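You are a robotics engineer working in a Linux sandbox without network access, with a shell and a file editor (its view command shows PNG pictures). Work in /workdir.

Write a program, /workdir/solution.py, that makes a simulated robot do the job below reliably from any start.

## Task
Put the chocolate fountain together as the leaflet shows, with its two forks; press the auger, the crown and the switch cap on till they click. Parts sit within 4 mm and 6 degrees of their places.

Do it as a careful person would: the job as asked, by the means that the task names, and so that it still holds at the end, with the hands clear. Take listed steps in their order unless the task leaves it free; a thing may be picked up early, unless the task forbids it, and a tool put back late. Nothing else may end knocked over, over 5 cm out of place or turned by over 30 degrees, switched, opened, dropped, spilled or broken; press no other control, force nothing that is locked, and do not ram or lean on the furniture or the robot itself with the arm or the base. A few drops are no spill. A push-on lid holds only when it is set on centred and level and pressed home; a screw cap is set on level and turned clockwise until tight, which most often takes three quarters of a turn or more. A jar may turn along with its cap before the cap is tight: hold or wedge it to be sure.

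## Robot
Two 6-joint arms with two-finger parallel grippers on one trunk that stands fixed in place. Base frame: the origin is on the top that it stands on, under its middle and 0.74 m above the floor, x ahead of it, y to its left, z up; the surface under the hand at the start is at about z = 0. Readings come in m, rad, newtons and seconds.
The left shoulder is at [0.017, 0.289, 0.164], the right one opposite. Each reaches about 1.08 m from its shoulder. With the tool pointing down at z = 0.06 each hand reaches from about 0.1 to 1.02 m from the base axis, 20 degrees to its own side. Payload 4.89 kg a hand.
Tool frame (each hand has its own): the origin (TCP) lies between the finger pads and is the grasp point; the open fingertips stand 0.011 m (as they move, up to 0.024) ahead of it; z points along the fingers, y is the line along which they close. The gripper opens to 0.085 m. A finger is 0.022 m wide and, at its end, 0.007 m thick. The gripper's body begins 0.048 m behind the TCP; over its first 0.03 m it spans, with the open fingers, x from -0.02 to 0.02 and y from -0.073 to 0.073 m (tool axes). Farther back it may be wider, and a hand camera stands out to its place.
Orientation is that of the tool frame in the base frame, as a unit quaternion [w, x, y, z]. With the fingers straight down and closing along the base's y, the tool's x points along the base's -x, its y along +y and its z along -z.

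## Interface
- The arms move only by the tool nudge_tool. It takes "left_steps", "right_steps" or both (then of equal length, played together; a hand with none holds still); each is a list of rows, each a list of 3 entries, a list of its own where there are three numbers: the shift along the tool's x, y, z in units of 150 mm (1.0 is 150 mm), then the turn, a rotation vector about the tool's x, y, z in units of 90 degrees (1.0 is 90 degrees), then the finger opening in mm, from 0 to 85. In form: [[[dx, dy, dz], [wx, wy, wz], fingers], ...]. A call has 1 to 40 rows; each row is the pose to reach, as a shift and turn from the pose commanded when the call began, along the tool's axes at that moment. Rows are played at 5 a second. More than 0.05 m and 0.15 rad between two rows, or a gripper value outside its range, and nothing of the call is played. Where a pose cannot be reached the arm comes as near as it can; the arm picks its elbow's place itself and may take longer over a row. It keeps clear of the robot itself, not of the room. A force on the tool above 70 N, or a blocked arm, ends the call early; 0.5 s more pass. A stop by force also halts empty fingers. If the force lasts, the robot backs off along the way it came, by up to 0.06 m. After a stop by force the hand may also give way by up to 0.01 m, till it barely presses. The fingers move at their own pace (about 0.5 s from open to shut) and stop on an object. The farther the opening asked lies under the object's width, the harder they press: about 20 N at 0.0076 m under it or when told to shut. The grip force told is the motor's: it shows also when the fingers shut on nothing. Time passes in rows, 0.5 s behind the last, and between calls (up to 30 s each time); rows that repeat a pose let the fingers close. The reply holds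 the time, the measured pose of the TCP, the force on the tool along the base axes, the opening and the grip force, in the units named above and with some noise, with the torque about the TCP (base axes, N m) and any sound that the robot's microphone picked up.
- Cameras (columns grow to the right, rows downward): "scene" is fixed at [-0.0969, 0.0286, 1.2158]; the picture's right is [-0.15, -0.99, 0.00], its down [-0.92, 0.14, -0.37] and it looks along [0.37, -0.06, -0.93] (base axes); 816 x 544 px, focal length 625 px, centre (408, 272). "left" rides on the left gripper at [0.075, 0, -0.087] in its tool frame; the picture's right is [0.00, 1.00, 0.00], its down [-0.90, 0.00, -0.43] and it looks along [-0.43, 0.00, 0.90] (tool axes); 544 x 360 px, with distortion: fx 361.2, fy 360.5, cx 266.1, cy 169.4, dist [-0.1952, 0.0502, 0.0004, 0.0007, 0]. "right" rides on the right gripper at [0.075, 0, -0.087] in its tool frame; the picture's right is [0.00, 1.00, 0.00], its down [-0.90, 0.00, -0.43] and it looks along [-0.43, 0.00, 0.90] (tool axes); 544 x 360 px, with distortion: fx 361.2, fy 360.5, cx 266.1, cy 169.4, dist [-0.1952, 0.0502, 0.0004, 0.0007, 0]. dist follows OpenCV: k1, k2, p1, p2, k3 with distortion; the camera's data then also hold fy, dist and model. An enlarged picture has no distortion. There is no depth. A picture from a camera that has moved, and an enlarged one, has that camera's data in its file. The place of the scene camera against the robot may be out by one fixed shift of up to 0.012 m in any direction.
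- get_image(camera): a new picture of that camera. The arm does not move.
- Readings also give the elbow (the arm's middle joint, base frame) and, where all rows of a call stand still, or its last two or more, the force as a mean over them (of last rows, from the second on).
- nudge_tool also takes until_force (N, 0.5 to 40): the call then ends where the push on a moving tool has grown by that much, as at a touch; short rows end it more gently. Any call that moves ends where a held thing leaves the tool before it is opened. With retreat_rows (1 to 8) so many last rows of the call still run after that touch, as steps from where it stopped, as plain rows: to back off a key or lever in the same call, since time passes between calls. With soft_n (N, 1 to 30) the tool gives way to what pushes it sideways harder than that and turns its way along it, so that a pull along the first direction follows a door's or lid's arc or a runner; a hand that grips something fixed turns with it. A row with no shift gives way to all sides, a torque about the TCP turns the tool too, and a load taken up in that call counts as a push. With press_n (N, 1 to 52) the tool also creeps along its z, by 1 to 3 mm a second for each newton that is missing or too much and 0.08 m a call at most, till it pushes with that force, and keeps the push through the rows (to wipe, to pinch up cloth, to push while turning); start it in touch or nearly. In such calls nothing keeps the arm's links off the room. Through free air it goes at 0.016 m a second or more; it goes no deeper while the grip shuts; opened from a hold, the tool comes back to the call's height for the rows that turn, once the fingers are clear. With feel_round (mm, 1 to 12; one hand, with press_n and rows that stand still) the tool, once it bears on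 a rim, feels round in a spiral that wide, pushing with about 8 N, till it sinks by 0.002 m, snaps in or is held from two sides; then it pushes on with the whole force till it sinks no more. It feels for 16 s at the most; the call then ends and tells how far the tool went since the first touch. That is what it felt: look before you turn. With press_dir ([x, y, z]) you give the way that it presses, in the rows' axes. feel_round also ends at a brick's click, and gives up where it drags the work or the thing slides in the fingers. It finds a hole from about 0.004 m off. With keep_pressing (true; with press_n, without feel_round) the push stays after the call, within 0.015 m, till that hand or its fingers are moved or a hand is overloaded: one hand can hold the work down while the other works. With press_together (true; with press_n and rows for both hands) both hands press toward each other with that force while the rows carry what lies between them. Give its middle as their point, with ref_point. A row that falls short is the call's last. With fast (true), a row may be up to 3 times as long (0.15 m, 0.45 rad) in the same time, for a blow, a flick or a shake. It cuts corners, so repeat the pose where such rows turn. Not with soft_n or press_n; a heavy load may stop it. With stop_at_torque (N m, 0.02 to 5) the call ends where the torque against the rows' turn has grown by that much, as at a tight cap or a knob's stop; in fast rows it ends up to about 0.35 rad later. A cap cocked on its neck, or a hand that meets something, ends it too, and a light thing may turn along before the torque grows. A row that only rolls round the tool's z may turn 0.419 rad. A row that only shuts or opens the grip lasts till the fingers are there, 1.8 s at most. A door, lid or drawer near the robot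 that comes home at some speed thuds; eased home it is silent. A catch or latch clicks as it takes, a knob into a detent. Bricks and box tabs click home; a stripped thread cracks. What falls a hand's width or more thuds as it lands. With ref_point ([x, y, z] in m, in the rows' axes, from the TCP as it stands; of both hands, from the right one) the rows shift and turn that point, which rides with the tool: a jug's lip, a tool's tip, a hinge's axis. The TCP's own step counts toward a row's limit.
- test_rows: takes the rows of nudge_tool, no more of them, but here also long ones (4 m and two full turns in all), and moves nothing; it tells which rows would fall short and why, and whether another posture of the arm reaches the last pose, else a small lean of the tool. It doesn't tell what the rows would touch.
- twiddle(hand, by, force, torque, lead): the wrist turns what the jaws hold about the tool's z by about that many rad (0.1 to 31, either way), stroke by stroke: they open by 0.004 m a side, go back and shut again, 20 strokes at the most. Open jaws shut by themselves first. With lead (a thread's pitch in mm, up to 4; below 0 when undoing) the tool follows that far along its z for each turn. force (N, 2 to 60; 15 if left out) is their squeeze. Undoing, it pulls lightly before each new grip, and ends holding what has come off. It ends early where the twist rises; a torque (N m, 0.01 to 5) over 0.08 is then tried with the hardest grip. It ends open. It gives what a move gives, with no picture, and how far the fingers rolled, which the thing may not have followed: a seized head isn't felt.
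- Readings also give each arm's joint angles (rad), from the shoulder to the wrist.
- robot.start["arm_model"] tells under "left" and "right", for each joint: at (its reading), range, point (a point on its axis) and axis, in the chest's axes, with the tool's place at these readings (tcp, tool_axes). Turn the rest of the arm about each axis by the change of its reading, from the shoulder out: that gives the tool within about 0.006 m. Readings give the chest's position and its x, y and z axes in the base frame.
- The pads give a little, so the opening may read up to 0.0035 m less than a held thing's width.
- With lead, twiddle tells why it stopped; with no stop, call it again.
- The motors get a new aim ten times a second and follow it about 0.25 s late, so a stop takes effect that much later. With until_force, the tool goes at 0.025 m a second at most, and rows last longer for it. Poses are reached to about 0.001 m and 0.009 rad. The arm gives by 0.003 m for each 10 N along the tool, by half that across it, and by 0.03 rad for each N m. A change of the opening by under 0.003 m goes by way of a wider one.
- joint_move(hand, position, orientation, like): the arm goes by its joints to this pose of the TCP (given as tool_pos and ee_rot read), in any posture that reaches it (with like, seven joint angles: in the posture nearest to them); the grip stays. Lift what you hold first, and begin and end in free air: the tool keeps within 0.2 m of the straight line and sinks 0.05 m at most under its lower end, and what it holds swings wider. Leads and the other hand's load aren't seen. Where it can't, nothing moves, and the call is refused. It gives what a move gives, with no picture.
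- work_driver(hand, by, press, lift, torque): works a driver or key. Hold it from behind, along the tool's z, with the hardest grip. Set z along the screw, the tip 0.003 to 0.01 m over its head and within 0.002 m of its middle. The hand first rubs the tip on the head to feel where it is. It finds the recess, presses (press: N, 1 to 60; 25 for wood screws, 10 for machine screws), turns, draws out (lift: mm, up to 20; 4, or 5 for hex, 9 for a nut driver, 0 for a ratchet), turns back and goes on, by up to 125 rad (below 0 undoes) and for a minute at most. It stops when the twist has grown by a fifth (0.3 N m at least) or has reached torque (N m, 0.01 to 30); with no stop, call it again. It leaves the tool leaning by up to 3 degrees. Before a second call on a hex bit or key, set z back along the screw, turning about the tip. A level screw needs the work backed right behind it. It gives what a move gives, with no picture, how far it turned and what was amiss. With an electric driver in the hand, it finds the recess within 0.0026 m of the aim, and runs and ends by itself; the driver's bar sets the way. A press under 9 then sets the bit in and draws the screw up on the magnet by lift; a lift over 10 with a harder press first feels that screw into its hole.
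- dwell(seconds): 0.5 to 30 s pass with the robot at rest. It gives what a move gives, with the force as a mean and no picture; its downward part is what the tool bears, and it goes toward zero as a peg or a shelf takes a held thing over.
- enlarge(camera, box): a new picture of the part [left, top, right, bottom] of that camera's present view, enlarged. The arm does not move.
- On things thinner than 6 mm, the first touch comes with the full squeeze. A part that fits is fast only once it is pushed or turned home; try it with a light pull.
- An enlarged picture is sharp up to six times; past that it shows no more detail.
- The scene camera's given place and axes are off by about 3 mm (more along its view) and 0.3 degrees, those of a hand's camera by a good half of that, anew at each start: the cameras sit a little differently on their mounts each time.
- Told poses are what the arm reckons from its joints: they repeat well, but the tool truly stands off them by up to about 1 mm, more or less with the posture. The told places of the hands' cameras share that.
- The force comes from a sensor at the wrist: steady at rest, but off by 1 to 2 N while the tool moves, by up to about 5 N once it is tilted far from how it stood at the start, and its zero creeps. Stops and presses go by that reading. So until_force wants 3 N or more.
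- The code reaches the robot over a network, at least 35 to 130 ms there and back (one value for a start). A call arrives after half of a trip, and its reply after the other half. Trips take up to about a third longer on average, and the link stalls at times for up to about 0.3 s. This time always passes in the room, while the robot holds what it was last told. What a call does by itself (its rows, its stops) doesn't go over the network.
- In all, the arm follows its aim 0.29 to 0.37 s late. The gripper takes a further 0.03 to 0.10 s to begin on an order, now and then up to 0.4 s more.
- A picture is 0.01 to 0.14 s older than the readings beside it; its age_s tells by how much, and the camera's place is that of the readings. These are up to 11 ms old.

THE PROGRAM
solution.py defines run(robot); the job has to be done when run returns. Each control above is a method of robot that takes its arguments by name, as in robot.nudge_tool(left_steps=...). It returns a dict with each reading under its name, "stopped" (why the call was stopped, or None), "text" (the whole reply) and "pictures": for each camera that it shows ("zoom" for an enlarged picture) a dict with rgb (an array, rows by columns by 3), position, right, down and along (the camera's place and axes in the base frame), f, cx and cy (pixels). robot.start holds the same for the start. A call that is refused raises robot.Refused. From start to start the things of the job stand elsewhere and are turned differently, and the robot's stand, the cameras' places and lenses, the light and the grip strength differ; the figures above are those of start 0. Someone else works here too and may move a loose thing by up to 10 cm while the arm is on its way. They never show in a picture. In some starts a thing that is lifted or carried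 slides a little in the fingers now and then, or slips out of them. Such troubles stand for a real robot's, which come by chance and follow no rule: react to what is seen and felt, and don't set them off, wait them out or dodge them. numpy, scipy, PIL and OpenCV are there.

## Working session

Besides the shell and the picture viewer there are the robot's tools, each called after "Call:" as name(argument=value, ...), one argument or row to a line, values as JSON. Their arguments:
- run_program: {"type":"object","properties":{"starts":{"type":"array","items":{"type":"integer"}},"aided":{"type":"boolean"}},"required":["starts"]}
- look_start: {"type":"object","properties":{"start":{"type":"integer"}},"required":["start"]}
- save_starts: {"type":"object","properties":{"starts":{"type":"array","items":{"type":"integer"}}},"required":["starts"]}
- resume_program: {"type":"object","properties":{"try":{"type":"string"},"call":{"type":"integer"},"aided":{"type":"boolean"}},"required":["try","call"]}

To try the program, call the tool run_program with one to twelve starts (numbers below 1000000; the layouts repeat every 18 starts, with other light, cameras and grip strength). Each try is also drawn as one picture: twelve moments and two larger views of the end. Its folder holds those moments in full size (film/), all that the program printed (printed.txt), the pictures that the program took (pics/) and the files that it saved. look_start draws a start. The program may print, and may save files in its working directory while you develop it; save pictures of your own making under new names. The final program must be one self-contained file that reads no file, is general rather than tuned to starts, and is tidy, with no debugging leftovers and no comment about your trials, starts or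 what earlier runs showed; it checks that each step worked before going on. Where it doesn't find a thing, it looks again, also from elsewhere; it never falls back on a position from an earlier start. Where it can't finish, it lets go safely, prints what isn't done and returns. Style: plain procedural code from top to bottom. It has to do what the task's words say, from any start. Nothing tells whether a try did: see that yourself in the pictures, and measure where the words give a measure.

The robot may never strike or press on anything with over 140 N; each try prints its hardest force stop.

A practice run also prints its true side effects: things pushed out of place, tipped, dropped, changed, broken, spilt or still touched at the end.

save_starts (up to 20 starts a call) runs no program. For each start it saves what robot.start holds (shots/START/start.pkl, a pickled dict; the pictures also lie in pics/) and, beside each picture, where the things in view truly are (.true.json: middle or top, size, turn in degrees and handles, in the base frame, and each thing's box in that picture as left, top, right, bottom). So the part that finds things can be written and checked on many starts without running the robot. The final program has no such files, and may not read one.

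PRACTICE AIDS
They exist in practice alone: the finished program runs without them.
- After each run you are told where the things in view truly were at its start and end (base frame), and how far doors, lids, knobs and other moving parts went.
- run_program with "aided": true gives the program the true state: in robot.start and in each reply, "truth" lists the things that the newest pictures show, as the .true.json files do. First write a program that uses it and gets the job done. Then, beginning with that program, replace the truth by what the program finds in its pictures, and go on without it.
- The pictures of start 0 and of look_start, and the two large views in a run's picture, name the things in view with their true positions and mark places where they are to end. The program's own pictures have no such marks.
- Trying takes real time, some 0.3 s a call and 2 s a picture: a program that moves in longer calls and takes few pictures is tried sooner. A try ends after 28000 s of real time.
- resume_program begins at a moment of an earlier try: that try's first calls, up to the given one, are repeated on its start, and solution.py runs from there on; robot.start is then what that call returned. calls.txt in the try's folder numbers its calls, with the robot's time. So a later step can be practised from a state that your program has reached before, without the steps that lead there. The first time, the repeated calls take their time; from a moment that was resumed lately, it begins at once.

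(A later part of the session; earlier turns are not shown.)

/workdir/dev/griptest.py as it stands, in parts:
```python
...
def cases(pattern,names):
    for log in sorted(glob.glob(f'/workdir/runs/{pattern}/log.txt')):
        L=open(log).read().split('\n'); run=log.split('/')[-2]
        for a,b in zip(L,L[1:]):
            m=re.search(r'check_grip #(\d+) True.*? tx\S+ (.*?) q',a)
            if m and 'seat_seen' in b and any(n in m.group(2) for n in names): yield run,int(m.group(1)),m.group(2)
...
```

Call:
run_program(
  starts=[116,117,118,119,120,121,122,123,124,125,130,131],
)

```text
start 116: the program ran to its end; ended at 731 s after 394 calls; force stops 0; side effects: none; picture: runs/020_start116/film.png
truly, at the start (base frame, m): fountain basin middle [0.263, 0.299, 0.032], turned 160.0 degrees; fountain tower middle [0.418, 0.262, 0.08], turned 144.0 degrees; large tier middle [0.197, -0.281, 0.031], turned -20.0 degrees; middle tier middle [0.544, 0.294, 0.025], turned -130.0 degrees; small tier middle [0.443, -0.17, 0.031], turned -90.0 degrees; dipping fork middle [0.379, -0.28, 0.075], turned -90.0 degrees; dipping fork middle [0.429, -0.34, 0.075], turned -90.0 degrees; auger middle [0.468, -0.255, 0.078], turned -90.0 degrees; fountain crown middle [0.465, 0.016, 0.027], turned -105.0 degrees; fountain leaflet middle [0.641, -0.082, 0.133], turned -89.0 degrees; fountain base middle [0.333, -0.01, 0.056], turned -90.0 degrees; walnut board middle [0.353, -0.01, 0.033], turned -90.0 degrees
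truly, at the end (base frame, m): fountain basin middle [0.333, -0.01, 0.09], turned 161.0 degrees; fountain tower middle [0.333, -0.01, 0.142], turned 144.0 degrees; large tier middle [0.333, -0.01, 0.123], turned -21.0 degrees; middle tier middle [0.333, -0.01, 0.153], turned -160.0 degrees; small tier middle [0.334, -0.01, 0.181], turned -90.0 degrees; dipping fork middle [0.309, -0.117, 0.089], turned -91.0 degrees; dipping fork middle [0.359, -0.118, 0.089], turned -90.0 degrees; auger middle [0.333, -0.01, 0.148], turned -90.0 degrees; fountain crown middle [0.333, -0.01, 0.211], turned -104.0 degrees; switch cap middle [0.333, 0.096, 0.04], turned -136.0 degrees
The fountain is put together.

start 117: the program ran to its end; ended at 726 s after 381 calls; force stops 0; side effects: none; picture: runs/020_start117/film.png
truly, at the start (base frame, m): fountain basin middle [0.212, 0.272, 0.032], turned 179.0 degrees; fountain tower middle [0.419, 0.366, 0.08], turned -18.0 degrees; large tier middle [0.331, -0.35, 0.027], turned 81.0 degrees; middle tier middle [0.482, 0.237, 0.031], turned -91.0 degrees; small tier middle [0.471, -0.056, 0.031], turned -30.0 degrees; dipping fork middle [0.379, -0.23, 0.075], turned -90.0 degrees; dipping fork middle [0.429, -0.29, 0.075], turned -90.0 degrees; auger middle [0.468, -0.205, 0.078], turned -90.0 degrees; fountain crown middle [0.168, -0.015, 0.021], turned 84.0 degrees; switch cap middle [0.354, -0.133, 0.024], turned 97.0 degrees; fountain leaflet middle [0.649, 0.059, 0.133], turned -90.0 degrees; fountain base middle [0.333, 0.04, 0.056], turned -90.0 degrees; walnut board middle [0.353, 0.04, 0.033], turned -90.0 degrees
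truly, at the end (base frame, m): fountain basin middle [0.333, 0.04, 0.09], turned 179.0 degrees; fountain tower middle [0.332, 0.041, 0.142], turned -18.0 degrees; large tier middle [0.332, 0.041, 0.123], turned 81.0 degrees; middle tier middle [0.332, 0.041, 0.153], turned -91.0 degrees; small tier middle [0.333, 0.041, 0.181], turned -30.0 degrees; dipping fork middle [0.31, -0.068, 0.089], turned -90.0 degrees; dipping fork middle [0.356, -0.068, 0.089], turned -90.0 degrees; auger middle [0.333, 0.04, 0.148], turned -90.0 degrees; fountain crown middle [0.332, 0.041, 0.211], turned -58.0 degrees; switch cap middle [0.333, 0.146, 0.04], turned 97.0 degrees
The fountain is put together.

start 118: the program ran to its end; ended at 722 s after 371 calls; force stops 0; side effects: none; picture: runs/020_start118/film.png
truly, at the start (base frame, m): fountain basin middle [0.331, 0.386, 0.032], turned -126.0 degrees; fountain tower middle [0.648, 0.316, 0.02], turned 92.0 degrees; middle tier middle [0.451, 0.21, 0.031], turned -90.0 degrees; small tier middle [0.503, -0.292, 0.031], turned 106.0 degrees; dipping fork middle [0.379, -0.23, 0.075], turned -90.0 degrees; dipping fork middle [0.429, -0.29, 0.075], turned -90.0 degrees; auger middle [0.468, -0.205, 0.078], turned -90.0 degrees; fountain crown middle [0.468, -0.02, 0.027], turned -90.0 degrees; fountain leaflet middle [0.64, 0.024, 0.133], turned -88.0 degrees; fountain base middle [0.333, 0.04, 0.056], turned -90.0 degrees; walnut board middle [0.353, 0.04, 0.033], turned -90.0 degrees
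truly, at the end (base frame, m): fountain basin middle [0.333, 0.04, 0.09], turned -126.0 degrees; large tier middle [0.333, 0.04, 0.123], turned -114.0 degrees; middle tier middle [0.334, 0.04, 0.153], turned -90.0 degrees; small tier middle [0.333, 0.04, 0.181], turned 105.0 degrees; dipping fork middle [0.31, -0.067, 0.089], turned -90.0 degrees; dipping fork middle [0.357, -0.068, 0.089], turned -90.0 degrees; auger middle [0.333, 0.04, 0.148], turned -90.0 degrees; fountain crown middle [0.333, 0.04, 0.211], turned -89.0 degrees; switch cap middle [0.333, 0.146, 0.04], turned -62.0 degrees
The fountain is put together.

start 119: the program ran to its end; ended at 689 s after 385 calls; force stops 0; side effects: none; picture: runs/020_start119/film.png
truly, at the start (base frame, m): fountain basin middle [0.226, 0.265, 0.032], turned -64.0 degrees; fountain tower middle [0.451, 0.286, 0.08], turned 28.0 degrees; large tier middle [0.168, -0.107, 0.027], turned -93.0 degrees; middle tier middle [0.446, 0.177, 0.031], turned 10.0 degrees; small tier middle [0.522, -0.427, 0.025], turned 121.0 degrees; dipping fork middle [0.379, -0.33, 0.075], turned -90.0 degrees; dipping fork middle [0.429, -0.39, 0.075], turned -90.0 degrees; auger middle [0.468, -0.305, 0.078], turned -90.0 degrees; fountain crown middle [0.482, -0.082, 0.027], turned -23.0 degrees; switch cap middle [0.507, 0.032, 0.024], turned -165.0 degrees; fountain leaflet middle [0.636, -0.074, 0.133], turned -90.0 degrees; fountain base middle [0.333, -0.06, 0.056], turned -90.0 degrees; walnut board middle [0.353, -0.06, 0.033], turned -90.0 degrees
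truly, at the end (base frame, m): fountain basin middle [0.332, -0.06, 0.09], turned -64.0 degrees; fountain tower middle [0.333, -0.06, 0.142], turned 28.0 degrees; large tier middle [0.333, -0.06, 0.123], turned -93.0 degrees; middle tier middle [0.333, -0.06, 0.153], turned 8.0 degrees; small tier middle [0.333, -0.061, 0.181], turned 171.0 degrees; dipping fork middle [0.31, -0.168, 0.089], turned -90.0 degrees; dipping fork middle [0.357, -0.168, 0.089], turned -91.0 degrees; auger middle [0.333, -0.06, 0.148], turned -60.0 degrees; fountain crown middle [0.333, -0.06, 0.211], turned -24.0 degrees; switch cap middle [0.333, 0.046, 0.04], turned -165.0 degrees
The fountain is put together.

start 120: the program ran to its end; ended at 767 s after 406 calls; force stops 0; side effects: none; picture: runs/020_start120/film.png
truly, at the start (base frame, m): fountain basin middle [0.205, 0.225, 0.032], turned 95.0 degrees; fountain tower middle [0.374, 0.27, 0.08], turned -68.0 degrees; large tier middle [0.217, -0.311, 0.031], turned 150.0 degrees; middle tier middle [0.474, 0.081, 0.031], turned 10.0 degrees; small tier middle [0.514, -0.431, 0.025], turned -131.0 degrees; dipping fork middle [0.379, -0.33, 0.075], turned -90.0 degrees; dipping fork middle [0.429, -0.39, 0.075], turned -90.0 degrees; auger middle [0.468, -0.305, 0.078], turned -90.0 degrees; fountain crown middle [0.485, -0.085, 0.027], turned 5.0 degrees; switch cap middle [0.533, 0.194, 0.013], turned 90.0 degrees; fountain leaflet middle [0.64, -0.06, 0.133], turned -90.0 degrees; fountain base middle [0.333, -0.06, 0.056], turned -90.0 degrees; walnut board middle [0.353, -0.06, 0.033], turned -90.0 degrees
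truly, at the end (base frame, m): fountain basin middle [0.333, -0.059, 0.09], turned 95.0 degrees; fountain tower middle [0.334, -0.06, 0.142], turned -68.0 degrees; large tier middle [0.334, -0.06, 0.123], turned 152.0 degrees; middle tier middle [0.334, -0.06, 0.153], turned 9.0 degrees; small tier middle [0.335, -0.06, 0.181], turned -71.0 degrees; dipping fork middle [0.309, -0.169, 0.089], turned -90.0 degrees; dipping fork middle [0.357, -0.169, 0.089], turned -90.0 degrees; auger middle [0.333, -0.06, 0.148], turned -50.0 degrees; fountain crown middle [0.334, -0.06, 0.211], turned 5.0 degrees; switch cap middle [0.333, 0.046, 0.04], turned 16.0 degrees
The fountain is put together.

start 121: the program ran to its end; ended at 681 s after 363 calls; force stops 0; side effects: none; picture: runs/020_start121/film.png
truly, at the start (base frame, m): fountain basin middle [0.222, 0.206, 0.032], turned -130.0 degrees; fountain tower middle [0.501, 0.224, 0.08], turned -113.0 degrees; large tier middle [0.267, -0.356, 0.031], turned -42.0 degrees; middle tier middle [0.476, 0.036, 0.031], turned -100.0 degrees; small tier middle [0.443, -0.22, 0.031], turned -90.0 degrees; dipping fork middle [0.379, -0.33, 0.075], turned -90.0 degrees; dipping fork middle [0.43, -0.39, 0.075], turned -90.0 degrees; auger middle [0.468, -0.305, 0.078], turned -90.0 degrees; fountain crown middle [0.465, -0.098, 0.027], turned 12.0 degrees; switch cap middle [0.42, -0.339, 0.024], turned 75.0 degrees; fountain leaflet middle [0.642, -0.044, 0.133], turned -89.0 degrees; fountain base middle [0.333, -0.06, 0.056], turned -90.0 degrees; walnut board middle [0.353, -0.06, 0.033], turned -90.0 degrees
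truly, at the end (base frame, m): fountain basin middle [0.332, -0.06, 0.09], turned -131.0 degrees; fountain tower middle [0.333, -0.06, 0.142], turned -113.0 degrees; large tier middle [0.333, -0.06, 0.123], turned -42.0 degrees; middle tier middle [0.333, -0.06, 0.153], turned -100.0 degrees; small tier middle [0.333, -0.059, 0.181], turned -90.0 degrees; dipping fork middle [0.309, -0.167, 0.089], turned -90.0 degrees; dipping fork middle [0.359, -0.168, 0.089], turned -91.0 degrees; auger middle [0.333, -0.06, 0.148], turned -40.0 degrees; fountain crown middle [0.333, -0.06, 0.211], turned 12.0 degrees; switch cap middle [0.333, 0.046, 0.04], turned 75.0 degrees
The fountain is put together.

start 122: the program ran to its end; ended at 645 s after 341 calls; force stops 0; side effects: none; picture: runs/020_start122/film.png
truly, at the start (base frame, m): fountain basin middle [0.181, 0.243, 0.032], turned -69.0 degrees; fountain tower middle [0.395, 0.33, 0.08], turned -103.0 degrees; large tier middle [0.125, -0.188, 0.028], turned -4.0 degrees; middle tier middle [0.401, 0.16, 0.031], turned -90.0 degrees; small tier middle [0.393, -0.17, 0.031], turned -90.0 degrees; dipping fork middle [0.329, -0.28, 0.075], turned -90.0 degrees; dipping fork middle [0.379, -0.34, 0.075], turned -90.0 degrees; auger middle [0.418, -0.255, 0.078], turned -90.0 degrees; fountain crown middle [0.13, -0.054, 0.02], turned -118.0 degrees; switch cap middle [0.442, 0.255, 0.024], turned 84.0 degrees; fountain leaflet middle [0.589, -0.032, 0.133], turned -94.0 degrees; fountain base middle [0.283, -0.01, 0.056], turned -90.0 degrees; walnut board middle [0.303, -0.01, 0.033], turned -90.0 degrees
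truly, at the end (base frame, m): fountain basin middle [0.283, -0.01, 0.09], turned -69.0 degrees; fountain tower middle [0.284, -0.01, 0.142], turned -103.0 degrees; large tier middle [0.283, -0.01, 0.123], turned -4.0 degrees; middle tier middle [0.283, -0.009, 0.153], turned -90.0 degrees; small tier middle [0.284, -0.009, 0.181], turned -89.0 degrees; dipping fork middle [0.26, -0.118, 0.089], turned -90.0 degrees; dipping fork middle [0.309, -0.118, 0.089], turned -90.0 degrees; fountain crown middle [0.284, -0.01, 0.211], turned -124.0 degrees; switch cap middle [0.283, 0.096, 0.04], turned 84.0 degrees
The fountain is put together.

start 123: the program ran to its end; ended at 726 s after 377 calls; force stops 0; side effects: none; picture: runs/020_start123/film.png
truly, at the start (base frame, m): fountain basin middle [0.243, 0.323, 0.032], turned -157.0 degrees; fountain tower middle [0.494, 0.336, 0.08], turned -52.0 degrees; large tier middle [0.271, -0.251, 0.031], turned 26.0 degrees; middle tier middle [0.451, 0.21, 0.031], turned -90.0 degrees; small tier middle [0.483, -0.125, 0.031], turned 171.0 degrees; dipping fork middle [0.379, -0.23, 0.075], turned -90.0 degrees; dipping fork middle [0.429, -0.29, 0.075], turned -90.0 degrees; auger middle [0.468, -0.205, 0.078], turned -90.0 degrees; fountain crown middle [0.474, 0.103, 0.027], turned 96.0 degrees; switch cap middle [0.135, 0.053, 0.013], turned -134.0 degrees; fountain leaflet middle [0.645, 0.027, 0.133], turned -89.0 degrees; fountain base middle [0.333, 0.04, 0.056], turned -90.0 degrees; walnut board middle [0.353, 0.04, 0.033], turned -90.0 degrees
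truly, at the end (base frame, m): fountain basin middle [0.333, 0.04, 0.09], turned -156.0 degrees; fountain tower middle [0.333, 0.039, 0.142], turned -102.0 degrees; large tier middle [0.333, 0.039, 0.123], turned -54.0 degrees; middle tier middle [0.333, 0.039, 0.153], turned -90.0 degrees; small tier middle [0.334, 0.039, 0.181], turned 171.0 degrees; dipping fork middle [0.31, -0.068, 0.089], turned -92.0 degrees; dipping fork middle [0.359, -0.068, 0.089], turned -90.0 degrees; auger middle [0.333, 0.04, 0.148], turned -90.0 degrees; fountain crown middle [0.333, 0.039, 0.211], turned 96.0 degrees; switch cap middle [0.333, 0.146, 0.04], turned -154.0 degrees
The fountain is put together.

start 124: the program ran to its end; ended at 618 s after 338 calls; force stops 0; side effects: none; picture: runs/020_start124/film.png
truly, at the start (base frame, m): fountain basin middle [0.309, 0.384, 0.032], turned -98.0 degrees; fountain tower middle [0.477, 0.408, 0.08], turned -115.0 degrees; large tier middle [0.167, -0.198, 0.026], turned 144.0 degrees; middle tier middle [0.451, 0.21, 0.031], turned -90.0 degrees; small tier middle [0.467, -0.369, 0.016], turned 108.0 degrees; dipping fork middle [0.379, -0.23, 0.075], turned -90.0 degrees; dipping fork middle [0.429, -0.29, 0.075], turned -90.0 degrees; auger middle [0.468, -0.205, 0.078], turned -90.0 degrees; fountain crown middle [0.491, -0.275, 0.027], turned 77.0 degrees; switch cap middle [0.354, -0.179, 0.024], turned 10.0 degrees; fountain leaflet middle [0.645, 0.057, 0.133], turned -90.0 degrees; fountain base middle [0.333, 0.04, 0.056], turned -90.0 degrees; walnut board middle [0.353, 0.04, 0.033], turned -90.0 degrees
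truly, at the end (base frame, m): fountain basin middle [0.332, 0.04, 0.09], turned -98.0 degrees; fountain tower middle [0.333, 0.039, 0.142], turned -174.0 degrees; large tier middle [0.334, 0.039, 0.123], turned 145.0 degrees; middle tier middle [0.333, 0.039, 0.153], turned -90.0 degrees; small tier middle [0.333, 0.039, 0.181], turned 108.0 degrees; dipping fork middle [0.31, -0.068, 0.089], turned -90.0 degrees; dipping fork middle [0.357, -0.068, 0.089], turned -90.0 degrees; auger middle [0.333, 0.04, 0.148], turned -90.0 degrees; fountain crown middle [0.333, 0.039, 0.211], turned 76.0 degrees
The fountain is put together.

start 125: the program ran to its end; ended at 676 s after 368 calls; force stops 0; side effects: none; picture: runs/020_start125/film.png
truly, at the start (base frame, m): fountain basin middle [0.243, 0.276, 0.032], turned 18.0 degrees; fountain tower middle [0.537, 0.264, 0.065], turned 75.0 degrees; large tier middle [0.162, -0.276, 0.026], turned -118.0 degrees; middle tier middle [0.451, 0.153, 0.031], turned 110.0 degrees; small tier middle [0.443, -0.22, 0.031], turned -90.0 degrees; dipping fork middle [0.379, -0.33, 0.075], turned -90.0 degrees; dipping fork middle [0.43, -0.39, 0.075], turned -90.0 degrees; auger middle [0.468, -0.305, 0.078], turned -90.0 degrees; fountain crown middle [0.369, -0.403, 0.027], turned -78.0 degrees; switch cap middle [0.176, -0.029, 0.009], turned 105.0 degrees; fountain leaflet middle [0.638, -0.135, 0.133], turned -93.0 degrees; fountain base middle [0.333, -0.06, 0.056], turned -90.0 degrees; walnut board middle [0.353, -0.06, 0.033], turned -90.0 degrees
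truly, at the end (base frame, m): fountain basin middle [0.333, -0.06, 0.09], turned 19.0 degrees; fountain tower middle [0.333, -0.061, 0.142], turned 75.0 degrees; large tier middle [0.333, -0.061, 0.123], turned -116.0 degrees; middle tier middle [0.333, -0.06, 0.153], turned 110.0 degrees; small tier middle [0.334, -0.061, 0.181], turned -90.0 degrees; dipping fork middle [0.31, -0.169, 0.089], turned -90.0 degrees; dipping fork middle [0.358, -0.168, 0.089], turned -91.0 degrees; auger middle [0.333, -0.06, 0.148], turned -90.0 degrees; fountain crown middle [0.333, -0.061, 0.211], turned -79.0 degrees; switch cap middle [0.333, 0.046, 0.04], turned -115.0 degrees
The fountain is put together.

start 130: the program ran to its end; ended at 755 s after 403 calls; force stops 0; side effects: none; picture: runs/020_start130/film.png
truly, at the start (base frame, m): fountain basin middle [0.246, 0.367, 0.032], turned 164.0 degrees; fountain tower middle [0.443, 0.581, 0.02], turned 175.0 degrees; large tier middle [0.273, -0.207, 0.031], turned 46.0 degrees; middle tier middle [0.451, 0.26, 0.031], turned -90.0 degrees; small tier middle [0.556, -0.187, 0.016], turned 100.0 degrees; dipping fork middle [0.379, -0.18, 0.075], turned -90.0 degrees; dipping fork middle [0.429, -0.24, 0.075], turned -90.0 degrees; auger middle [0.468, -0.155, 0.078], turned -90.0 degrees; fountain crown middle [0.482, 0.086, 0.027], turned 63.0 degrees; switch cap middle [0.203, 0.067, 0.024], turned 83.0 degrees; fountain leaflet middle [0.637, 0.088, 0.133], turned -89.0 degrees; fountain base middle [0.333, 0.09, 0.056], turned -90.0 degrees; walnut board middle [0.353, 0.09, 0.033], turned -90.0 degrees
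truly, at the end (base frame, m): fountain basin middle [0.333, 0.091, 0.09], turned 164.0 degrees; fountain tower middle [0.333, 0.09, 0.142], turned 31.0 degrees; large tier middle [0.333, 0.09, 0.123], turned -24.0 degrees; middle tier middle [0.333, 0.09, 0.153], turned -90.0 degrees; small tier middle [0.333, 0.09, 0.181], turned 100.0 degrees; dipping fork middle [0.308, -0.018, 0.089], turned -90.0 degrees; dipping fork middle [0.356, -0.017, 0.089], turned -91.0 degrees; auger middle [0.333, 0.09, 0.148], turned -90.0 degrees; fountain crown middle [0.333, 0.09, 0.211], turned 63.0 degrees; switch cap middle [0.333, 0.196, 0.04], turned 84.0 degrees; fountain base middle [0.333, 0.09, 0.056], turned -90.0 degrees
The fountain is put together.

start 131: the program ran to its end; ended at 889 s after 442 calls; force stops 0; side effects: none; picture: runs/020_start131/film.png
truly, at the start (base frame, m): fountain basin middle [0.25, 0.357, 0.032], turned -120.0 degrees; fountain tower middle [-0.002, 0.176, 0.02], turned -91.0 degrees; large tier middle [0.123, 0.051, 0.027], turned -102.0 degrees; middle tier middle [0.502, 0.327, 0.024], turned -87.0 degrees; small tier middle [0.268, -0.298, 0.031], turned -90.0 degrees; dipping fork middle [0.329, -0.23, 0.075], turned -90.0 degrees; dipping fork middle [0.379, -0.29, 0.075], turned -90.0 degrees; auger middle [0.418, -0.205, 0.078], turned -90.0 degrees; fountain crown middle [0.443, -0.009, 0.027], turned 142.0 degrees; switch cap middle [0.414, 0.144, 0.024], turned 113.0 degrees; fountain leaflet middle [0.597, 0.023, 0.133], turned -91.0 degrees; fountain base middle [0.283, 0.04, 0.056], turned -90.0 degrees
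truly, at the end (base frame, m): fountain basin middle [0.283, 0.04, 0.09], turned -70.0 degrees; fountain tower middle [0.283, 0.04, 0.142], turned -77.0 degrees; large tier middle [0.283, 0.04, 0.123], turned -112.0 degrees; middle tier middle [0.283, 0.04, 0.153], turned -140.0 degrees; small tier middle [0.283, 0.04, 0.181], turned -88.0 degrees; dipping fork middle [0.259, -0.067, 0.089], turned -90.0 degrees; dipping fork middle [0.309, -0.068, 0.089], turned -90.0 degrees; auger middle [0.283, 0.04, 0.148], turned -94.0 degrees; fountain crown middle [0.283, 0.04, 0.211], turned 141.0 degrees; switch cap middle [0.283, 0.146, 0.04], turned 113.0 degrees
The fountain is put together.
```

```bash
cd /workdir && python3 dev/sum.py 020
```

```text
--- 020_start116
  83  172  take #6 cap False open 38.5/26.0 F0 cap q0.46 d[ 0.1 -0.3  0.4] | cap q0.52 d[ 0.2  0.3 -0.6] | cap q0.09 d[2.1 0.4 0. ] 
  89  182  examine #7 left cap False mid [174.1 -66.1   8.5] t0.0: r0.01 q0.06 t3 
 100  197  look_round #8 cap ['0.62 [153.9  -1.    8.3] t0.0', '0.49 [154.   -1.2   7.7] t180.0', '0.47 [154.8  -1.7   9.3] t54.1', '0.46 [154.9  -0.6   9.4] t46.8'] 
 129  248   bear_down  10N left -3.7 at [ 0.2 -0.1] F [ 1.5  0.8 -1.1] stop ['heard: snap'] 
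 213  401    > {'until_force': 6} [333.6  -9.5 179.2] F [0.2 0.6 0.6] o34.8 stopped in row 34 (right hand): the force on the tool changed by as much as was asked; the commanded pose now lies on the row's line, 
 268  516   bear_down  4N left 28.7 at [ 0.5 -0.2] F [ 0.8 -0.3  1.1] stop [] 
 270  518    bear_down  4N left 28.7 at [0.6 0.2] F [1.  0.2 0.8] stop [] 
 273  522    bear_down  4N left 28.3 at [-0.2  0. ] F [0.9 0.2 1.1] stop [] 
 282  536   poke_round  from 28.7 to 1.1 by [-0.5  0.9  0. ] free [0.4 0.  0. ] 
 282  536  insert  True off [-0.4  0.6  1.1]  pokes 5
 328  613  seat_seen #63 seat [333.7 -10.2 199.5] t0.0 off [0. 0. 0.] tower q0.22 d[0.3 0.3 0.1] | tower q0.00 d[0. 0. 0.] 
 384  712  check_grip #76 True grip [ -3.1   0.1 119.2] ty1.6 tx0.2 yellow fork q0.74 d[ 0.4  0.  -0.1] | yellow fork q0.74 d[ 0.3 -0.   0.1] | yellow fork q0.78 d[0.2 0.1 0.1] best yellow fork q0.85 d[-1.9 -0.
 394  731 cpu 110 s
--- 020_start117
 175  329    > {'until_force': 6} [331.4  39.1 178.1] F [-0.4 -0.5  0.5] o34.7 stopped in row 35 (right hand): the force on the tool changed by as much as was asked; the commanded pose now lies on the row's lin
 273  510  examine #53 left crown True mid [167.  -14.3  21.2] t75.0: r0.18 q0.24 t91, r0.42 q0.62 t74, r0.24 q0.20 t113, r0.20 q0.27 t68, r0.34 q0.39 t67, r0.12 q0.24 t77, r0.42 q0.65 t74, r0.42 q0.65 t74, r0.
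 273  510  next_plan #54 crown: crown left -1.2 tilt -80 goal [ 445.2 -132.3   33.2] t75.0 (18s)
 288  563   bear_down  4N left 6.6 at [ 0.6 -0.4] F [0.4 0.5 0.5] stop [] 
 292  571  set_down  True [ 445.2 -132.3   33.2] t75.0 
 306  592  examine #58 right crown True mid [ 450.1 -142.    36.2] t75.0: r0.48 q0.72 t74, r0.48 q0.72 t74, r0.19 q0.24 t73, r0.29 q0.37 t111, r0.29 q0.37 t111, r0.19 q0.23 t73, r0.47 q0.68 t74, r0.47 q0.68 t74
 322  624  insert  True off [ 0.7 -0.4  0. ]  pokes 1
 381  726 cpu 133 s
--- 020_start118
 156  293  examine #25 left tower True mid [646.9 315.7  20.3] t95.0: r0.32 q0.29 t90, r0.52 q0.49 t94, r0.32 q0.23 t87, r0.29 q0.26 t87, r0.09 q0.14 t94, r0.20 q0.22 t96, r0.51 q0.60 t95, r0.51 q0.61 t95, r0.5
 156  293  next_plan #26 tower: tower left -0.1 tilt -100 goal [223.7 298.1  41. ] t95.0 (7s)
 171  329   bear_down  4N left 8.2 at [-0.4  0. ] F [ 0.2 -0.6  1.8] stop ['heard: snap'] 
 175  338  set_down  True [223.7 298.1  41. ] t95.0 
 187  359  examine #30 left tower True mid [288.3 296.6  35.3] t95.0: r0.51 q0.59 t95, r0.51 q0.58 t95, r0.51 q0.58 t95, r0.27 q0.21 t94, r0.19 q0.23 t97, r0.22 q0.21 t96, r0.52 q0.64 t95, r0.52 q0.64 t95, r0.5
 204  400    > {'until_force': 6} [321.2  39.6 147.3] F [ 1.4 -2.4  4. ] o39.1 stopped in row 35 (left hand): the force on the tool changed by as much as was asked; the commanded pose now lies on the row's line
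 204  408  insert  True off [ 0.4 -0.5 -0.4]  pokes 1
 371  722 cpu 114 s
--- 020_start119
 172  320    > {'until_force': 6} [332.9 -59.1 178.1] F [0.1 0.1 0. ] o34.4 stopped in row 33 (right hand): the force on the tool changed by as much as was asked; the commanded pose now lies on the row's line, 
 223  415   > {} [447.  180.3  89.7] F [-0.2 -0.8 -0.6] o32.1 stopped in row 5 (right hand): the held thing left the tool; the commanded pose is now the measured one
 223  417  carry #43 FAILED 
 225  420  empty_hand  EMPTY right 
 238  438  find_base_again #44 [332.4 -60.1  15. ] t0.0 base q0.62 d[0.1 0.5 0. ] (5s)
 251  462  look_round #45 middle tier ['0.75 [443.8 178.   30.4] t0.0', '0.75 [443.8 178.2  31.2] t2.3', '0.73 [444.1 178.6  31.8] t1.1', '0.31 [443.1 178.2  41.2] t177.1'] 
 385  689 cpu 116 s
--- 020_start120
  79  171  examine #4 left cap True mid [532.8 193.9  13. ] t90.0: r0.44 q0.69 t93, r0.44 q0.69 t93, r0.45 q0.74 t87, r0.40 q0.48 t48, r0.27 q0.33 t58, r0.44 q0.69 t93, r0.44 q0.75 t88, r0.46 q0.66 t93, r0.44 q
  79  171  next_plan #5 cap: cap right -1.6 tilt 90 goal [497.6 244.4  28. ] t90.0 (17s)
  96  227   bear_down  4N left 7.1 at [-0.5  0.1] F [0.1 0.3 1.1] stop [] 
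 100  236  set_down  True [497.6 244.4  28. ] t90.0 
 114  255  examine #9 right cap True mid [490.  239.8  28. ] t90.0: r0.57 q0.81 t87, r0.49 q0.63 t94, r0.46 q0.52 t62, r0.41 q0.45 t77, r0.41 q0.56 t42, r0.49 q0.63 t94, r0.55 q0.77 t87, r0.55 q0.77 t87, r0.55 
 114  255  next_plan #10 cap: cap right -1.2 tilt 60 goal None 
 131  285  insert  True off [ 0.1  0.2 -1.2]  pokes 1
 213  426    > {'until_force': 6} [334.3 -59.  178.6] F [-0.1  0.5  0.9] o34.7 stopped in row 34 (right hand): the force on the tool changed by as much as was asked; the commanded pose now lies on the row's lin
 229  459  take #39 large tier False open 60.5/48.2 F0 large tier q0.85 d[-0.2  0.1  1.3] | large tier q0.17 d[ 0.1 -0.2  0.1] | large tier q0.05 d[-0.3 -0.4  0. ] 
 237  474  examine #40 right large tier False mid [ 216.8 -310.9   31. ] t0.0: r0.01 q0.06 t6, r0.09 q0.11 t158, r0.08 q0.12 t158, r0.07 q0.07 t166, r0.08 q0.08 t176, r0.06 q0.07 t164 
 246  486  look_round #41 large tier ['0.78 [ 273.8 -305.4   30.4] t0.0', '0.75 [ 273.7 -305.1   32.6] t2.2', '0.31 [ 271.2 -305.9   42.5] t141.4', '0.26 [ 273.8 -303.1   38.8] t145.0'] 
 323  629  seen_seated #62 small tier True small tier q0.34 d[ 0.2 -0.3  0.2] 
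 406  767 cpu 138 s
--- 020_start121
  71  144  next_plan #5 cap: auger right -0.2 tilt 0 goal [ 111.7 -157.9    0. ] t0.0 (10s)
  77  161  next_plan #7 cap: auger right -0.2 tilt 0 goal [ 111.7 -157.9    0. ] t0.0 (10s)
  92  196   bear_down  4N left 8.7 at [ 0.2 -0.9] F [ 0.1 -0.3  1.2] stop [] 
  94  199  set_down  True [ 111.7 -157.9    0. ] t0.0 
 111  232   check_grip #13 True grip [ 0.9  0.3 28.5] ty0.1 tx-0.0 cap q0.58 d[-0.2  0.5 -0. ] | cap q0.70 d[ 0.5  0.4 -0. ] 
 121  251  insert  True off [ 0.2 -0.1 -1.3]  pokes 1
 141  283  check_grip #22 True grip [-15.8   0.4  33.1] ty30.1 tx0.1 basin q0.26 d[ 0.2 -0.  -0.4] | basin q0.62 d[ 0.3 -0.1  0.2] | basin q0.64 d[ 0.3 -0.1  0.3] best basin q0.67 d[ 1.1 -0.6 -1.4] 
 202  392    > {'until_force': 6} [332.4 -59.3 177.8] F [ 0.5 -0.5  1.5] o34.7 stopped in row 34 (right hand): the force on the tool changed by as much as was asked; the commanded pose now lies on the row's lin
 353  661  check_grip #80 True grip [ -2.8   0.5 119.4] ty1.4 tx0.3 yellow fork q0.68 d[0.5 0.4 0.1] | yellow fork q0.74 d[ 0.3 -0.1 -0. ] | yellow fork q0.72 d[-0.3  0.3  0. ] best yellow fork q0.83 d[-1.7  0.
 363  681 cpu 114 s
--- 020_start122
 172  332    > {'until_force': 6} [282.9 -11.2 179.1] F [ 0.1 -0.1  0.9] o34.8 stopped in row 33 (right hand): the force on the tool changed by as much as was asked; the commanded pose now lies on the row's lin
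 270  518  examine #53 left crown True mid [129.8 -54.7  20.1] t34.6: r0.64 q0.83 t35, r0.64 q0.83 t35, r0.31 q0.33 t157, r0.33 q0.34 t23, r0.30 q0.27 t153, r0.59 q0.82 t35, r0.59 q0.82 t35, r0.59 q0.82 t35, r0
 270  518  next_plan #54 crown: crown left -1.0 tilt 60 goal None 
 341  645 cpu 103 s
--- 020_start123
  78  149  examine #4 right cap True mid [136.   53.8  13. ] t90.0: r0.47 q0.83 t85, r0.47 q0.70 t94, r0.47 q0.83 t85, r0.47 q0.82 t85, r0.34 q0.45 t35, r0.48 q0.71 t94, r0.51 q0.78 t85, r0.51 q0.78 t85, r0.44 
  78  149  next_plan #5 cap: cap left -2.1 tilt -40 goal [392.4 389.7  28. ] t90.0 (18s)
  95  201   bear_down  4N left 4.1 at [ 0. -0.] F [ 0.  -1.   1.5] stop [] 
  99  209  set_down  True [392.4 389.7  28. ] t90.0 
 117  238  examine #9 right cap True mid [393.8 381.3  28. ] t90.0: r0.52 q0.83 t87, r0.52 q0.83 t87, r0.44 q0.62 t47, r0.38 q0.46 t49, r0.29 q0.43 t16, r0.46 q0.65 t92, r0.51 q0.82 t87, r0.51 q0.83 t87, r0.47 
 117  238  next_plan #10 cap: cap right -1.5 tilt 60 goal None (35s)
 214  429    > {'until_force': 6} [333.8  38.9 177.6] F [-1.3 -1.3 -0.1] o34.9 stopped in row 34 (left hand): the force on the tool changed by as much as was asked; the commanded pose now lies on the row's line
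 377  726 cpu 155 s
--- 020_start124
 171  310    > {'until_force': 6} [333.2  39.  177.8] F [0.2 0.2 0.5] o34.8 stopped in row 34 (left hand): the force on the tool changed by as much as was asked; the commanded pose now lies on the row's line, a
 338  618 cpu 94 s
--- 020_start125
  88  188   bear_down  4N left 6.9 at [ 0.1 -0.3] F [-0.4  0.8 -0.3] stop [] 
  90  190    bear_down  4N left 7.6 at [-0.1 -0.1] F [ 0.1  0.  -0.5] stop [] 
  93  194   poke_round  from 6.9 to 1.3 by [-0.5  0.9  0. ] free [ 0.  -0.5 -0. ] 
  94  195  insert  True off [-0.5  0.5  0.1]  pokes 2
 176  334    > {'until_force': 6} [335.  -60.  179.2] F [ 0.2 -0.7 -0.3] o34.6 stopped in row 34 (right hand): the force on the tool changed by as much as was asked; the commanded pose now lies on the row's lin
 193  366  take #34 large tier False open 60.5/48.2 F0 large tier q0.84 d[0.2 0.1 1.1] | large tier q0.84 d[0.2 0.1 1.2] | large tier q0.81 d[-0.6 -0.2  0. ] 
 199  375  examine #35 right large tier False mid [ 163.3 -275.9   26. ] t10.0: r0.01 q0.06 t15, r0.06 q0.11 t125, r0.04 q0.10 t28, r0.05 q0.09 t117, r0.04 q0.08 t134, r0.05 q0.10 t125 
 208  387  look_round #36 large tier ['0.75 [ 128.5 -220.    15.3] t0.0', '0.74 [ 128.5 -220.1   16.1] t0.1', '0.31 [ 128.  -219.5   24.5] t175.5', '0.30 [ 129.4 -217.6   22.2] t154.4'] 
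 368  676 cpu 122 s
--- 020_start130
 156  282  examine #25 left tower True mid [442.7 581.4  20.3] t95.0: r0.43 q0.67 t95, r0.43 q0.67 t95, r0.43 q0.67 t95, r0.19 q0.23 t90, r0.17 q0.22 t94, r0.17 q0.23 t96, r0.46 q0.67 t95, r0.46 q0.67 t95, r0.4
 156  282  next_plan #26 tower: tower left -0.6 tilt -100 goal [266.8 322.9  41. ] t95.0 (8s)
 171  315   bear_down  4N left 7.8 at [-0.1  0. ] F [ 0.1 -0.3  0.7] stop ['heard: snap'] 
 175  324  set_down  True [266.8 322.9  41. ] t95.0 
 187  343  examine #30 left tower True mid [313.1 368.1  35.3] t95.0: r0.46 q0.63 t95, r0.46 q0.63 t95, r0.25 q0.30 t97, r0.16 q0.20 t100, r0.18 q0.24 t94, r0.17 q0.21 t97, r0.50 q0.65 t95, r0.50 q0.65 t95, r0.
 205  386    > {'until_force': 6} [336.8  99.6 147.7] F [-0.5 -0.1  0.5] o39.1 stopped in row 34 (left hand): the force on the tool changed by as much as was asked; the commanded pose now lies on the row's line
 205  394  insert  True off [0.4 0.4 0.4]  pokes 1
 224  431  take #39 large tier False open 60.3/48.2 F0 large tier q0.16 d[ 0.1 -0.1  0.3] | large tier q0.20 d[0.8 0.3 0.1] | large tier q0.86 d[ 0.5 -0.2  0. ] 
 232  445  examine #40 right large tier False mid [ 272.5 -205.7   31. ] t0.0: r-0.00 q0.11 t2, r0.08 q0.13 t145, r0.08 q0.15 t147, r0.09 q0.15 t130, r0.07 q0.14 t158, r0.03 q0.14 t124 
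 241  458  look_round #41 large tier ['0.78 [ 278.2 -141.4   30.5] t0.0', '0.74 [ 278.3 -142.    32.9] t1.1', '0.52 [ 276.4 -144.4   36.8] t3.1', '0.24 [ 279.3 -139.4   30.9] t180.0'] 
 403  755 cpu 127 s
--- 020_start131
 158  293  examine #25 left tower True mid [ -2.4 175.8  20.3] t95.0: r0.16 q0.19 t85, r0.39 q0.62 t95, r0.17 q0.25 t95, r0.11 q0.15 t98, r0.08 q0.16 t97, r0.17 q0.26 t95, r0.37 q0.60 t95, r0.37 q0.60 t95, r0.1
 158  293  next_plan #26 tower: tower right -1.4 tilt 90 goal [ 604.6 -321.8   26. ] t95.0 (37s)
 160  328   travel  FAILED right None 
 160  328   travel  FAILED right None (3s)
 160  328  take #27 tower False open 66.8/39.5 F0 tower q0.19 d[-0.2 -1.2  0.2] | tower q0.15 d[-0.7 -0.6 -0.2] | tower q0.24 d[ 0.1 -0.6  0.7] (6s)
 166  346    test_rows right hand would fall short: row 24, 25 (row 24: the arm would meet the other arm; short by 0.007 m and 0.0 rad; no clear posture reaches the last pose from here; it does with the tool tu
 167  346    test_rows right hand would fall short: row 26, 27 (row 26: the arm would meet the other arm; short by 0.007 m and 0.0 rad; no clear posture reaches the last pose from here; it does with the tool tu
 168  346    test_rows right hand would fall short: row 27, 28 (row 27: the arm would meet the other arm; short by 0.007 m and 0.0 rad; no clear posture reaches the last pose from here; it does with the tool tu
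 168  346   travel  FAILED right None 
 175  363   travel  FAILED right None 
 178  369    test_rows right hand would fall short: row 19, 20, 21 (row 19: the arm would meet the other arm; short by 0.009 m and 0.0 rad; no clear posture reaches the last pose from here)
 179  369    test_rows right hand would fall short: row 22, 23, 24 (row 22: the arm would meet the other arm; short by 0.011 m and 0.0 rad; no clear posture reaches the last pose from here)
 180  369    test_rows right hand would fall short: row 27, 28, 29 (row 27: the arm would meet the other arm; short by 0.012 m and 0.0 rad; no clear posture reaches the last pose from here)
 180  369   travel  FAILED right None 
 181  369    test_rows right hand would fall short: row 18, 19, 20 (row 18: the arm would meet the other arm; short by 0.012 m and 0.0 rad; no clear posture reaches the last pose from here; it does with the too
 182  369    test_rows right hand would fall short: row 19, 20, 21 (row 19: the arm would meet the other arm; short by 0.022 m and 0.017 rad; no clear posture reaches the last pose from here; it does with the t
 183  369    test_rows right hand would fall short: row 19, 20, 21 (row 19: the arm would meet the other arm; short by 0.035 m and 0.0 rad; no clear posture reaches the last pose from here; it does with the too
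 183  369   travel  FAILED right None 
 184  369    test_rows right hand would fall short: row 18, 19, 20, 21 (row 18: the arm would meet the other arm; short by 0.007 m and 0.0 rad; no clear posture reaches the last pose from here; it does with the
 185  369    test_rows right hand would fall short: row 18, 19, 20, 21 (row 18: the arm would meet the other arm; short by 0.017 m and 0.017 rad; no clear posture reaches the last pose from here; it does with t
 186  369    test_rows right hand would fall short: row 19, 20, 21, 22 (row 19: the arm would meet the other arm; short by 0.013 m and 0.017 rad; no clear posture reaches the last pose from here; it does with t
 186  369   travel  FAILED right None 
 187  369    test_rows right hand would fall short: row 19, 20, 21, 22 (row 19: the arm would meet the other arm; short by 0.037 m and 0.035 rad; no clear posture reaches the last pose from here)
 188  369    test_rows right hand would fall short: row 19, 20, 21, 22, 23 (row 19: the arm would meet the other arm; short by 0.004 m and 0.0 rad; no clear posture reaches the last pose from here)
 189  369    test_rows right hand would fall short: row 19, 20, 21, 22, 23 (row 19: the arm would meet the other arm; short by 0.018 m and 0.017 rad; no clear posture reaches the last pose from here)
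 189  369   travel  FAILED right None 
 195  384  examine #28 right tower True mid [ -2.3 175.9  20.3] t95.0: r0.37 q0.65 t95, r0.37 q0.65 t95, r0.27 q0.28 t85, r0.37 q0.64 t95, r0.12 q0.15 t92, r0.25 q0.22 t87, r0.38 q0.65 t95, r0.38 q0.65 t95, r0.
 195  384  next_plan #29 tower: tower left -1.6 tilt 120 goal [ 266.2 -226.1   41. ] t95.0 (34s)
 213  455   bear_down  4N left 8.3 at [-0.3  0.2] F [-1.1 -1.5  2. ] stop ['heard: snap'] 
 217  464  set_down  True [ 266.2 -226.1   41. ] t95.0 
 247  498  survey #33  
 259  527  examine #34 right tower True mid [ 223.6 -176.    35.3] t95.0: r0.38 q0.66 t95, r0.39 q0.64 t94, r0.20 q0.25 t95, r0.18 q0.27 t89, r0.13 q0.30 t91, r0.20 q0.22 t93, r0.45 q0.69 t95, r0.45 q0.69 t95, 
 276  565    > {'until_force': 6} [293.5  29.  143.1] F [-1.3  0.3  1.5] o39.1 stopped in row 34 (right hand): the force on the tool changed by as much as was asked; the commanded pose now lies on the row's lin
 276  573  insert  True off [0.4 0.3 0.7]  pokes 1
 285  589  next_plan #42 large tier: large tier right -0.6 tilt 40 goal None 
 295  606   travel  FAILED right None (4s)
 442  889 cpu 215 s
```

```bash
cd /workdir && grep -H "left the tool" runs/01[1-9]*/log.txt runs/020*/log.txt | grep -v "^runs/015" | sed -e 's#runs/##; s#/log.txt##' | cut -c1-110; echo; sed -n '/ 19[0-9] /p' runs/020_start125/log.txt | cut -c1-200 | head -8; grep -n "" runs/020_start125/calls.txt | sed -n '184,196p' | cut -c1-170
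```

```text
012_start36: 169  300    > {} [354.3 -66.7 257.6] F [ 0.1 -0.4  1.2] o0.0 stopped in row 10 (left hand): the h
012_start36: 169  303   travel  FAILED left stopped in row 10 (left hand): the held thing left the tool; the c
013_start24: 140  248    > {} [ 452.4 -243.6  274.9] F [0.4 0.  0. ] o0.0 stopped in row 9 (right hand): the h
013_start24: 140  250   travel  FAILED right stopped in row 9 (right hand): the held thing left the tool; the 
013_start45: 281  525     > {} [241.4 -81.3 154.3] F [ 0.3  1.  -0.2] o38.4 heard: thud / stopped in row 12 (l
013_start45: 281  529    travel  FAILED left stopped in row 12 (left hand): the held thing left the tool; the 
013_start50: 196  354   > {} [ 125.5 -190.    87.1] F [-3.3  1.2 -0.3] o36.0 stopped in row 2 (left hand): the
013_start50: 196  355   travel  FAILED left stopped in row 2 (left hand): the held thing left the tool; the co
014_start67: 138  244   > {} [229.4 202.7  73.6] F [ 1.2 -0.4 -1. ] o41.3 stopped in row 5 (left hand): the he
014_start69: 123  227    > {} [274.  143.7 121. ] F [ 3.3 -1.2 -1.3] o13.6 stopped in row 23 (left hand): the 
014_start69: 123  233   travel  FAILED left stopped in row 23 (left hand): the held thing left the tool; the c
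014_start69: 457  817    > {} [316.6 -84.8 216.1] F [-0.4 -0.6 -0.6] o0.0 heard: thud / stopped in row 9 (left
014_start69: 457  820   travel  FAILED left stopped in row 9 (left hand): the held thing left the tool; the co
017_start102: 326  615    > {} [ 531.4 -444.2  209.6] F [ 0.2  0.3 -1. ] o26.4 stopped in row 7 (right hand): 
017_start102: 326  617   travel  FAILED right stopped in row 7 (right hand): the held thing left the tool; the
017_start95: 471 1103    > {} [ 528.8 -203.6  286. ] F [-3.  -1.6 -0.9] o27.9 heard: thud / stopped in row 16 
017_start95: 471 1107   travel  FAILED right stopped in row 16 (right hand): the held thing left the tool; the
017_start96: 111  199    > {} [273.5 161.6 161. ] F [-0.9 -0.4 -1.1] o41.3 stopped in row 9 (left hand): the h
017_start96: 111  201   travel  FAILED left stopped in row 9 (left hand): the held thing left the tool; the co
020_start119: 223  415   > {} [447.  180.3  89.7] F [-0.2 -0.8 -0.6] o32.1 stopped in row 5 (right hand): the 

  90  190    bear_down  4N left 7.6 at [-0.1 -0.1] F [ 0.1  0.  -0.5] stop [] 
  93  194    bear_down  4N left 1.3 at [ 0.1 -0.8] F [0.4 0.7 0.9] stop [] 
  93  194   poke_round  from 6.9 to 1.3 by [-0.5  0.9  0. ] free [ 0.  -0.5 -0. ] 
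  94  195   bear_down  10N left 0.1 at [-0.1 -0.2] F [-1.5  1.3 -1.2] stop ['heard: snap'] 
  94  195  insert  True off [-0.5  0.5  0.1] 
  97  199  seen_seated #10 cap True cap q0.83 d[ 0.4  0.  -0.3] 
  97  199 put_on  ===== cap True (3s)
 193  366  take #34 large tier False open 60.5/48.2 F0 large tier q0.84 d[0.2 0.1 1.1] | large tier q0.84 d[0.2 0.1 1.2] | large tier q0.81 d[-0.6 -0.2  0. ] 
184:184 353.3 s nudge_tool
185:185 353.4 s enlarge
186:186 355.1 s test_rows
187:187 357.3 s nudge_tool
188:188 357.4 s enlarge
189:189 358.5 s nudge_tool
190:190 361.3 s nudge_tool
191:191 362.8 s nudge_tool
192:192 364.3 s nudge_tool
193:193 366.2 s nudge_tool
194:194 367.2 s test_rows
195:195 369.9 s nudge_tool
196:196 369.9 s enlarge
```

```bash
cd /workdir && awk 'length > 120 {print FILENAME": "FNR": "length}' src/*.py; cat src/*.py > tmp/clean.py; python3 -m pyflakes tmp/clean.py 2>&1 | head; python3 - <<'E'
import re,ast
s=open('/workdir/tmp/clean.py').read()
t=ast.parse(s)
names=[]
for n in t.body:
    if isinstance(n,ast.FunctionDef): names.append(n.name)
    elif isinstance(n,ast.Assign):
        for x in n.targets:
            names+= [y.id for y in ast.walk(x) if isinstance(y,ast.Name) and isinstance(y.ctx,ast.Store)]
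print([n for n in names if len(re.findall(r'\b'+n+r'\b',s))<2])
E
```

```text
python3.13: No module named pyflakes
['run']
```

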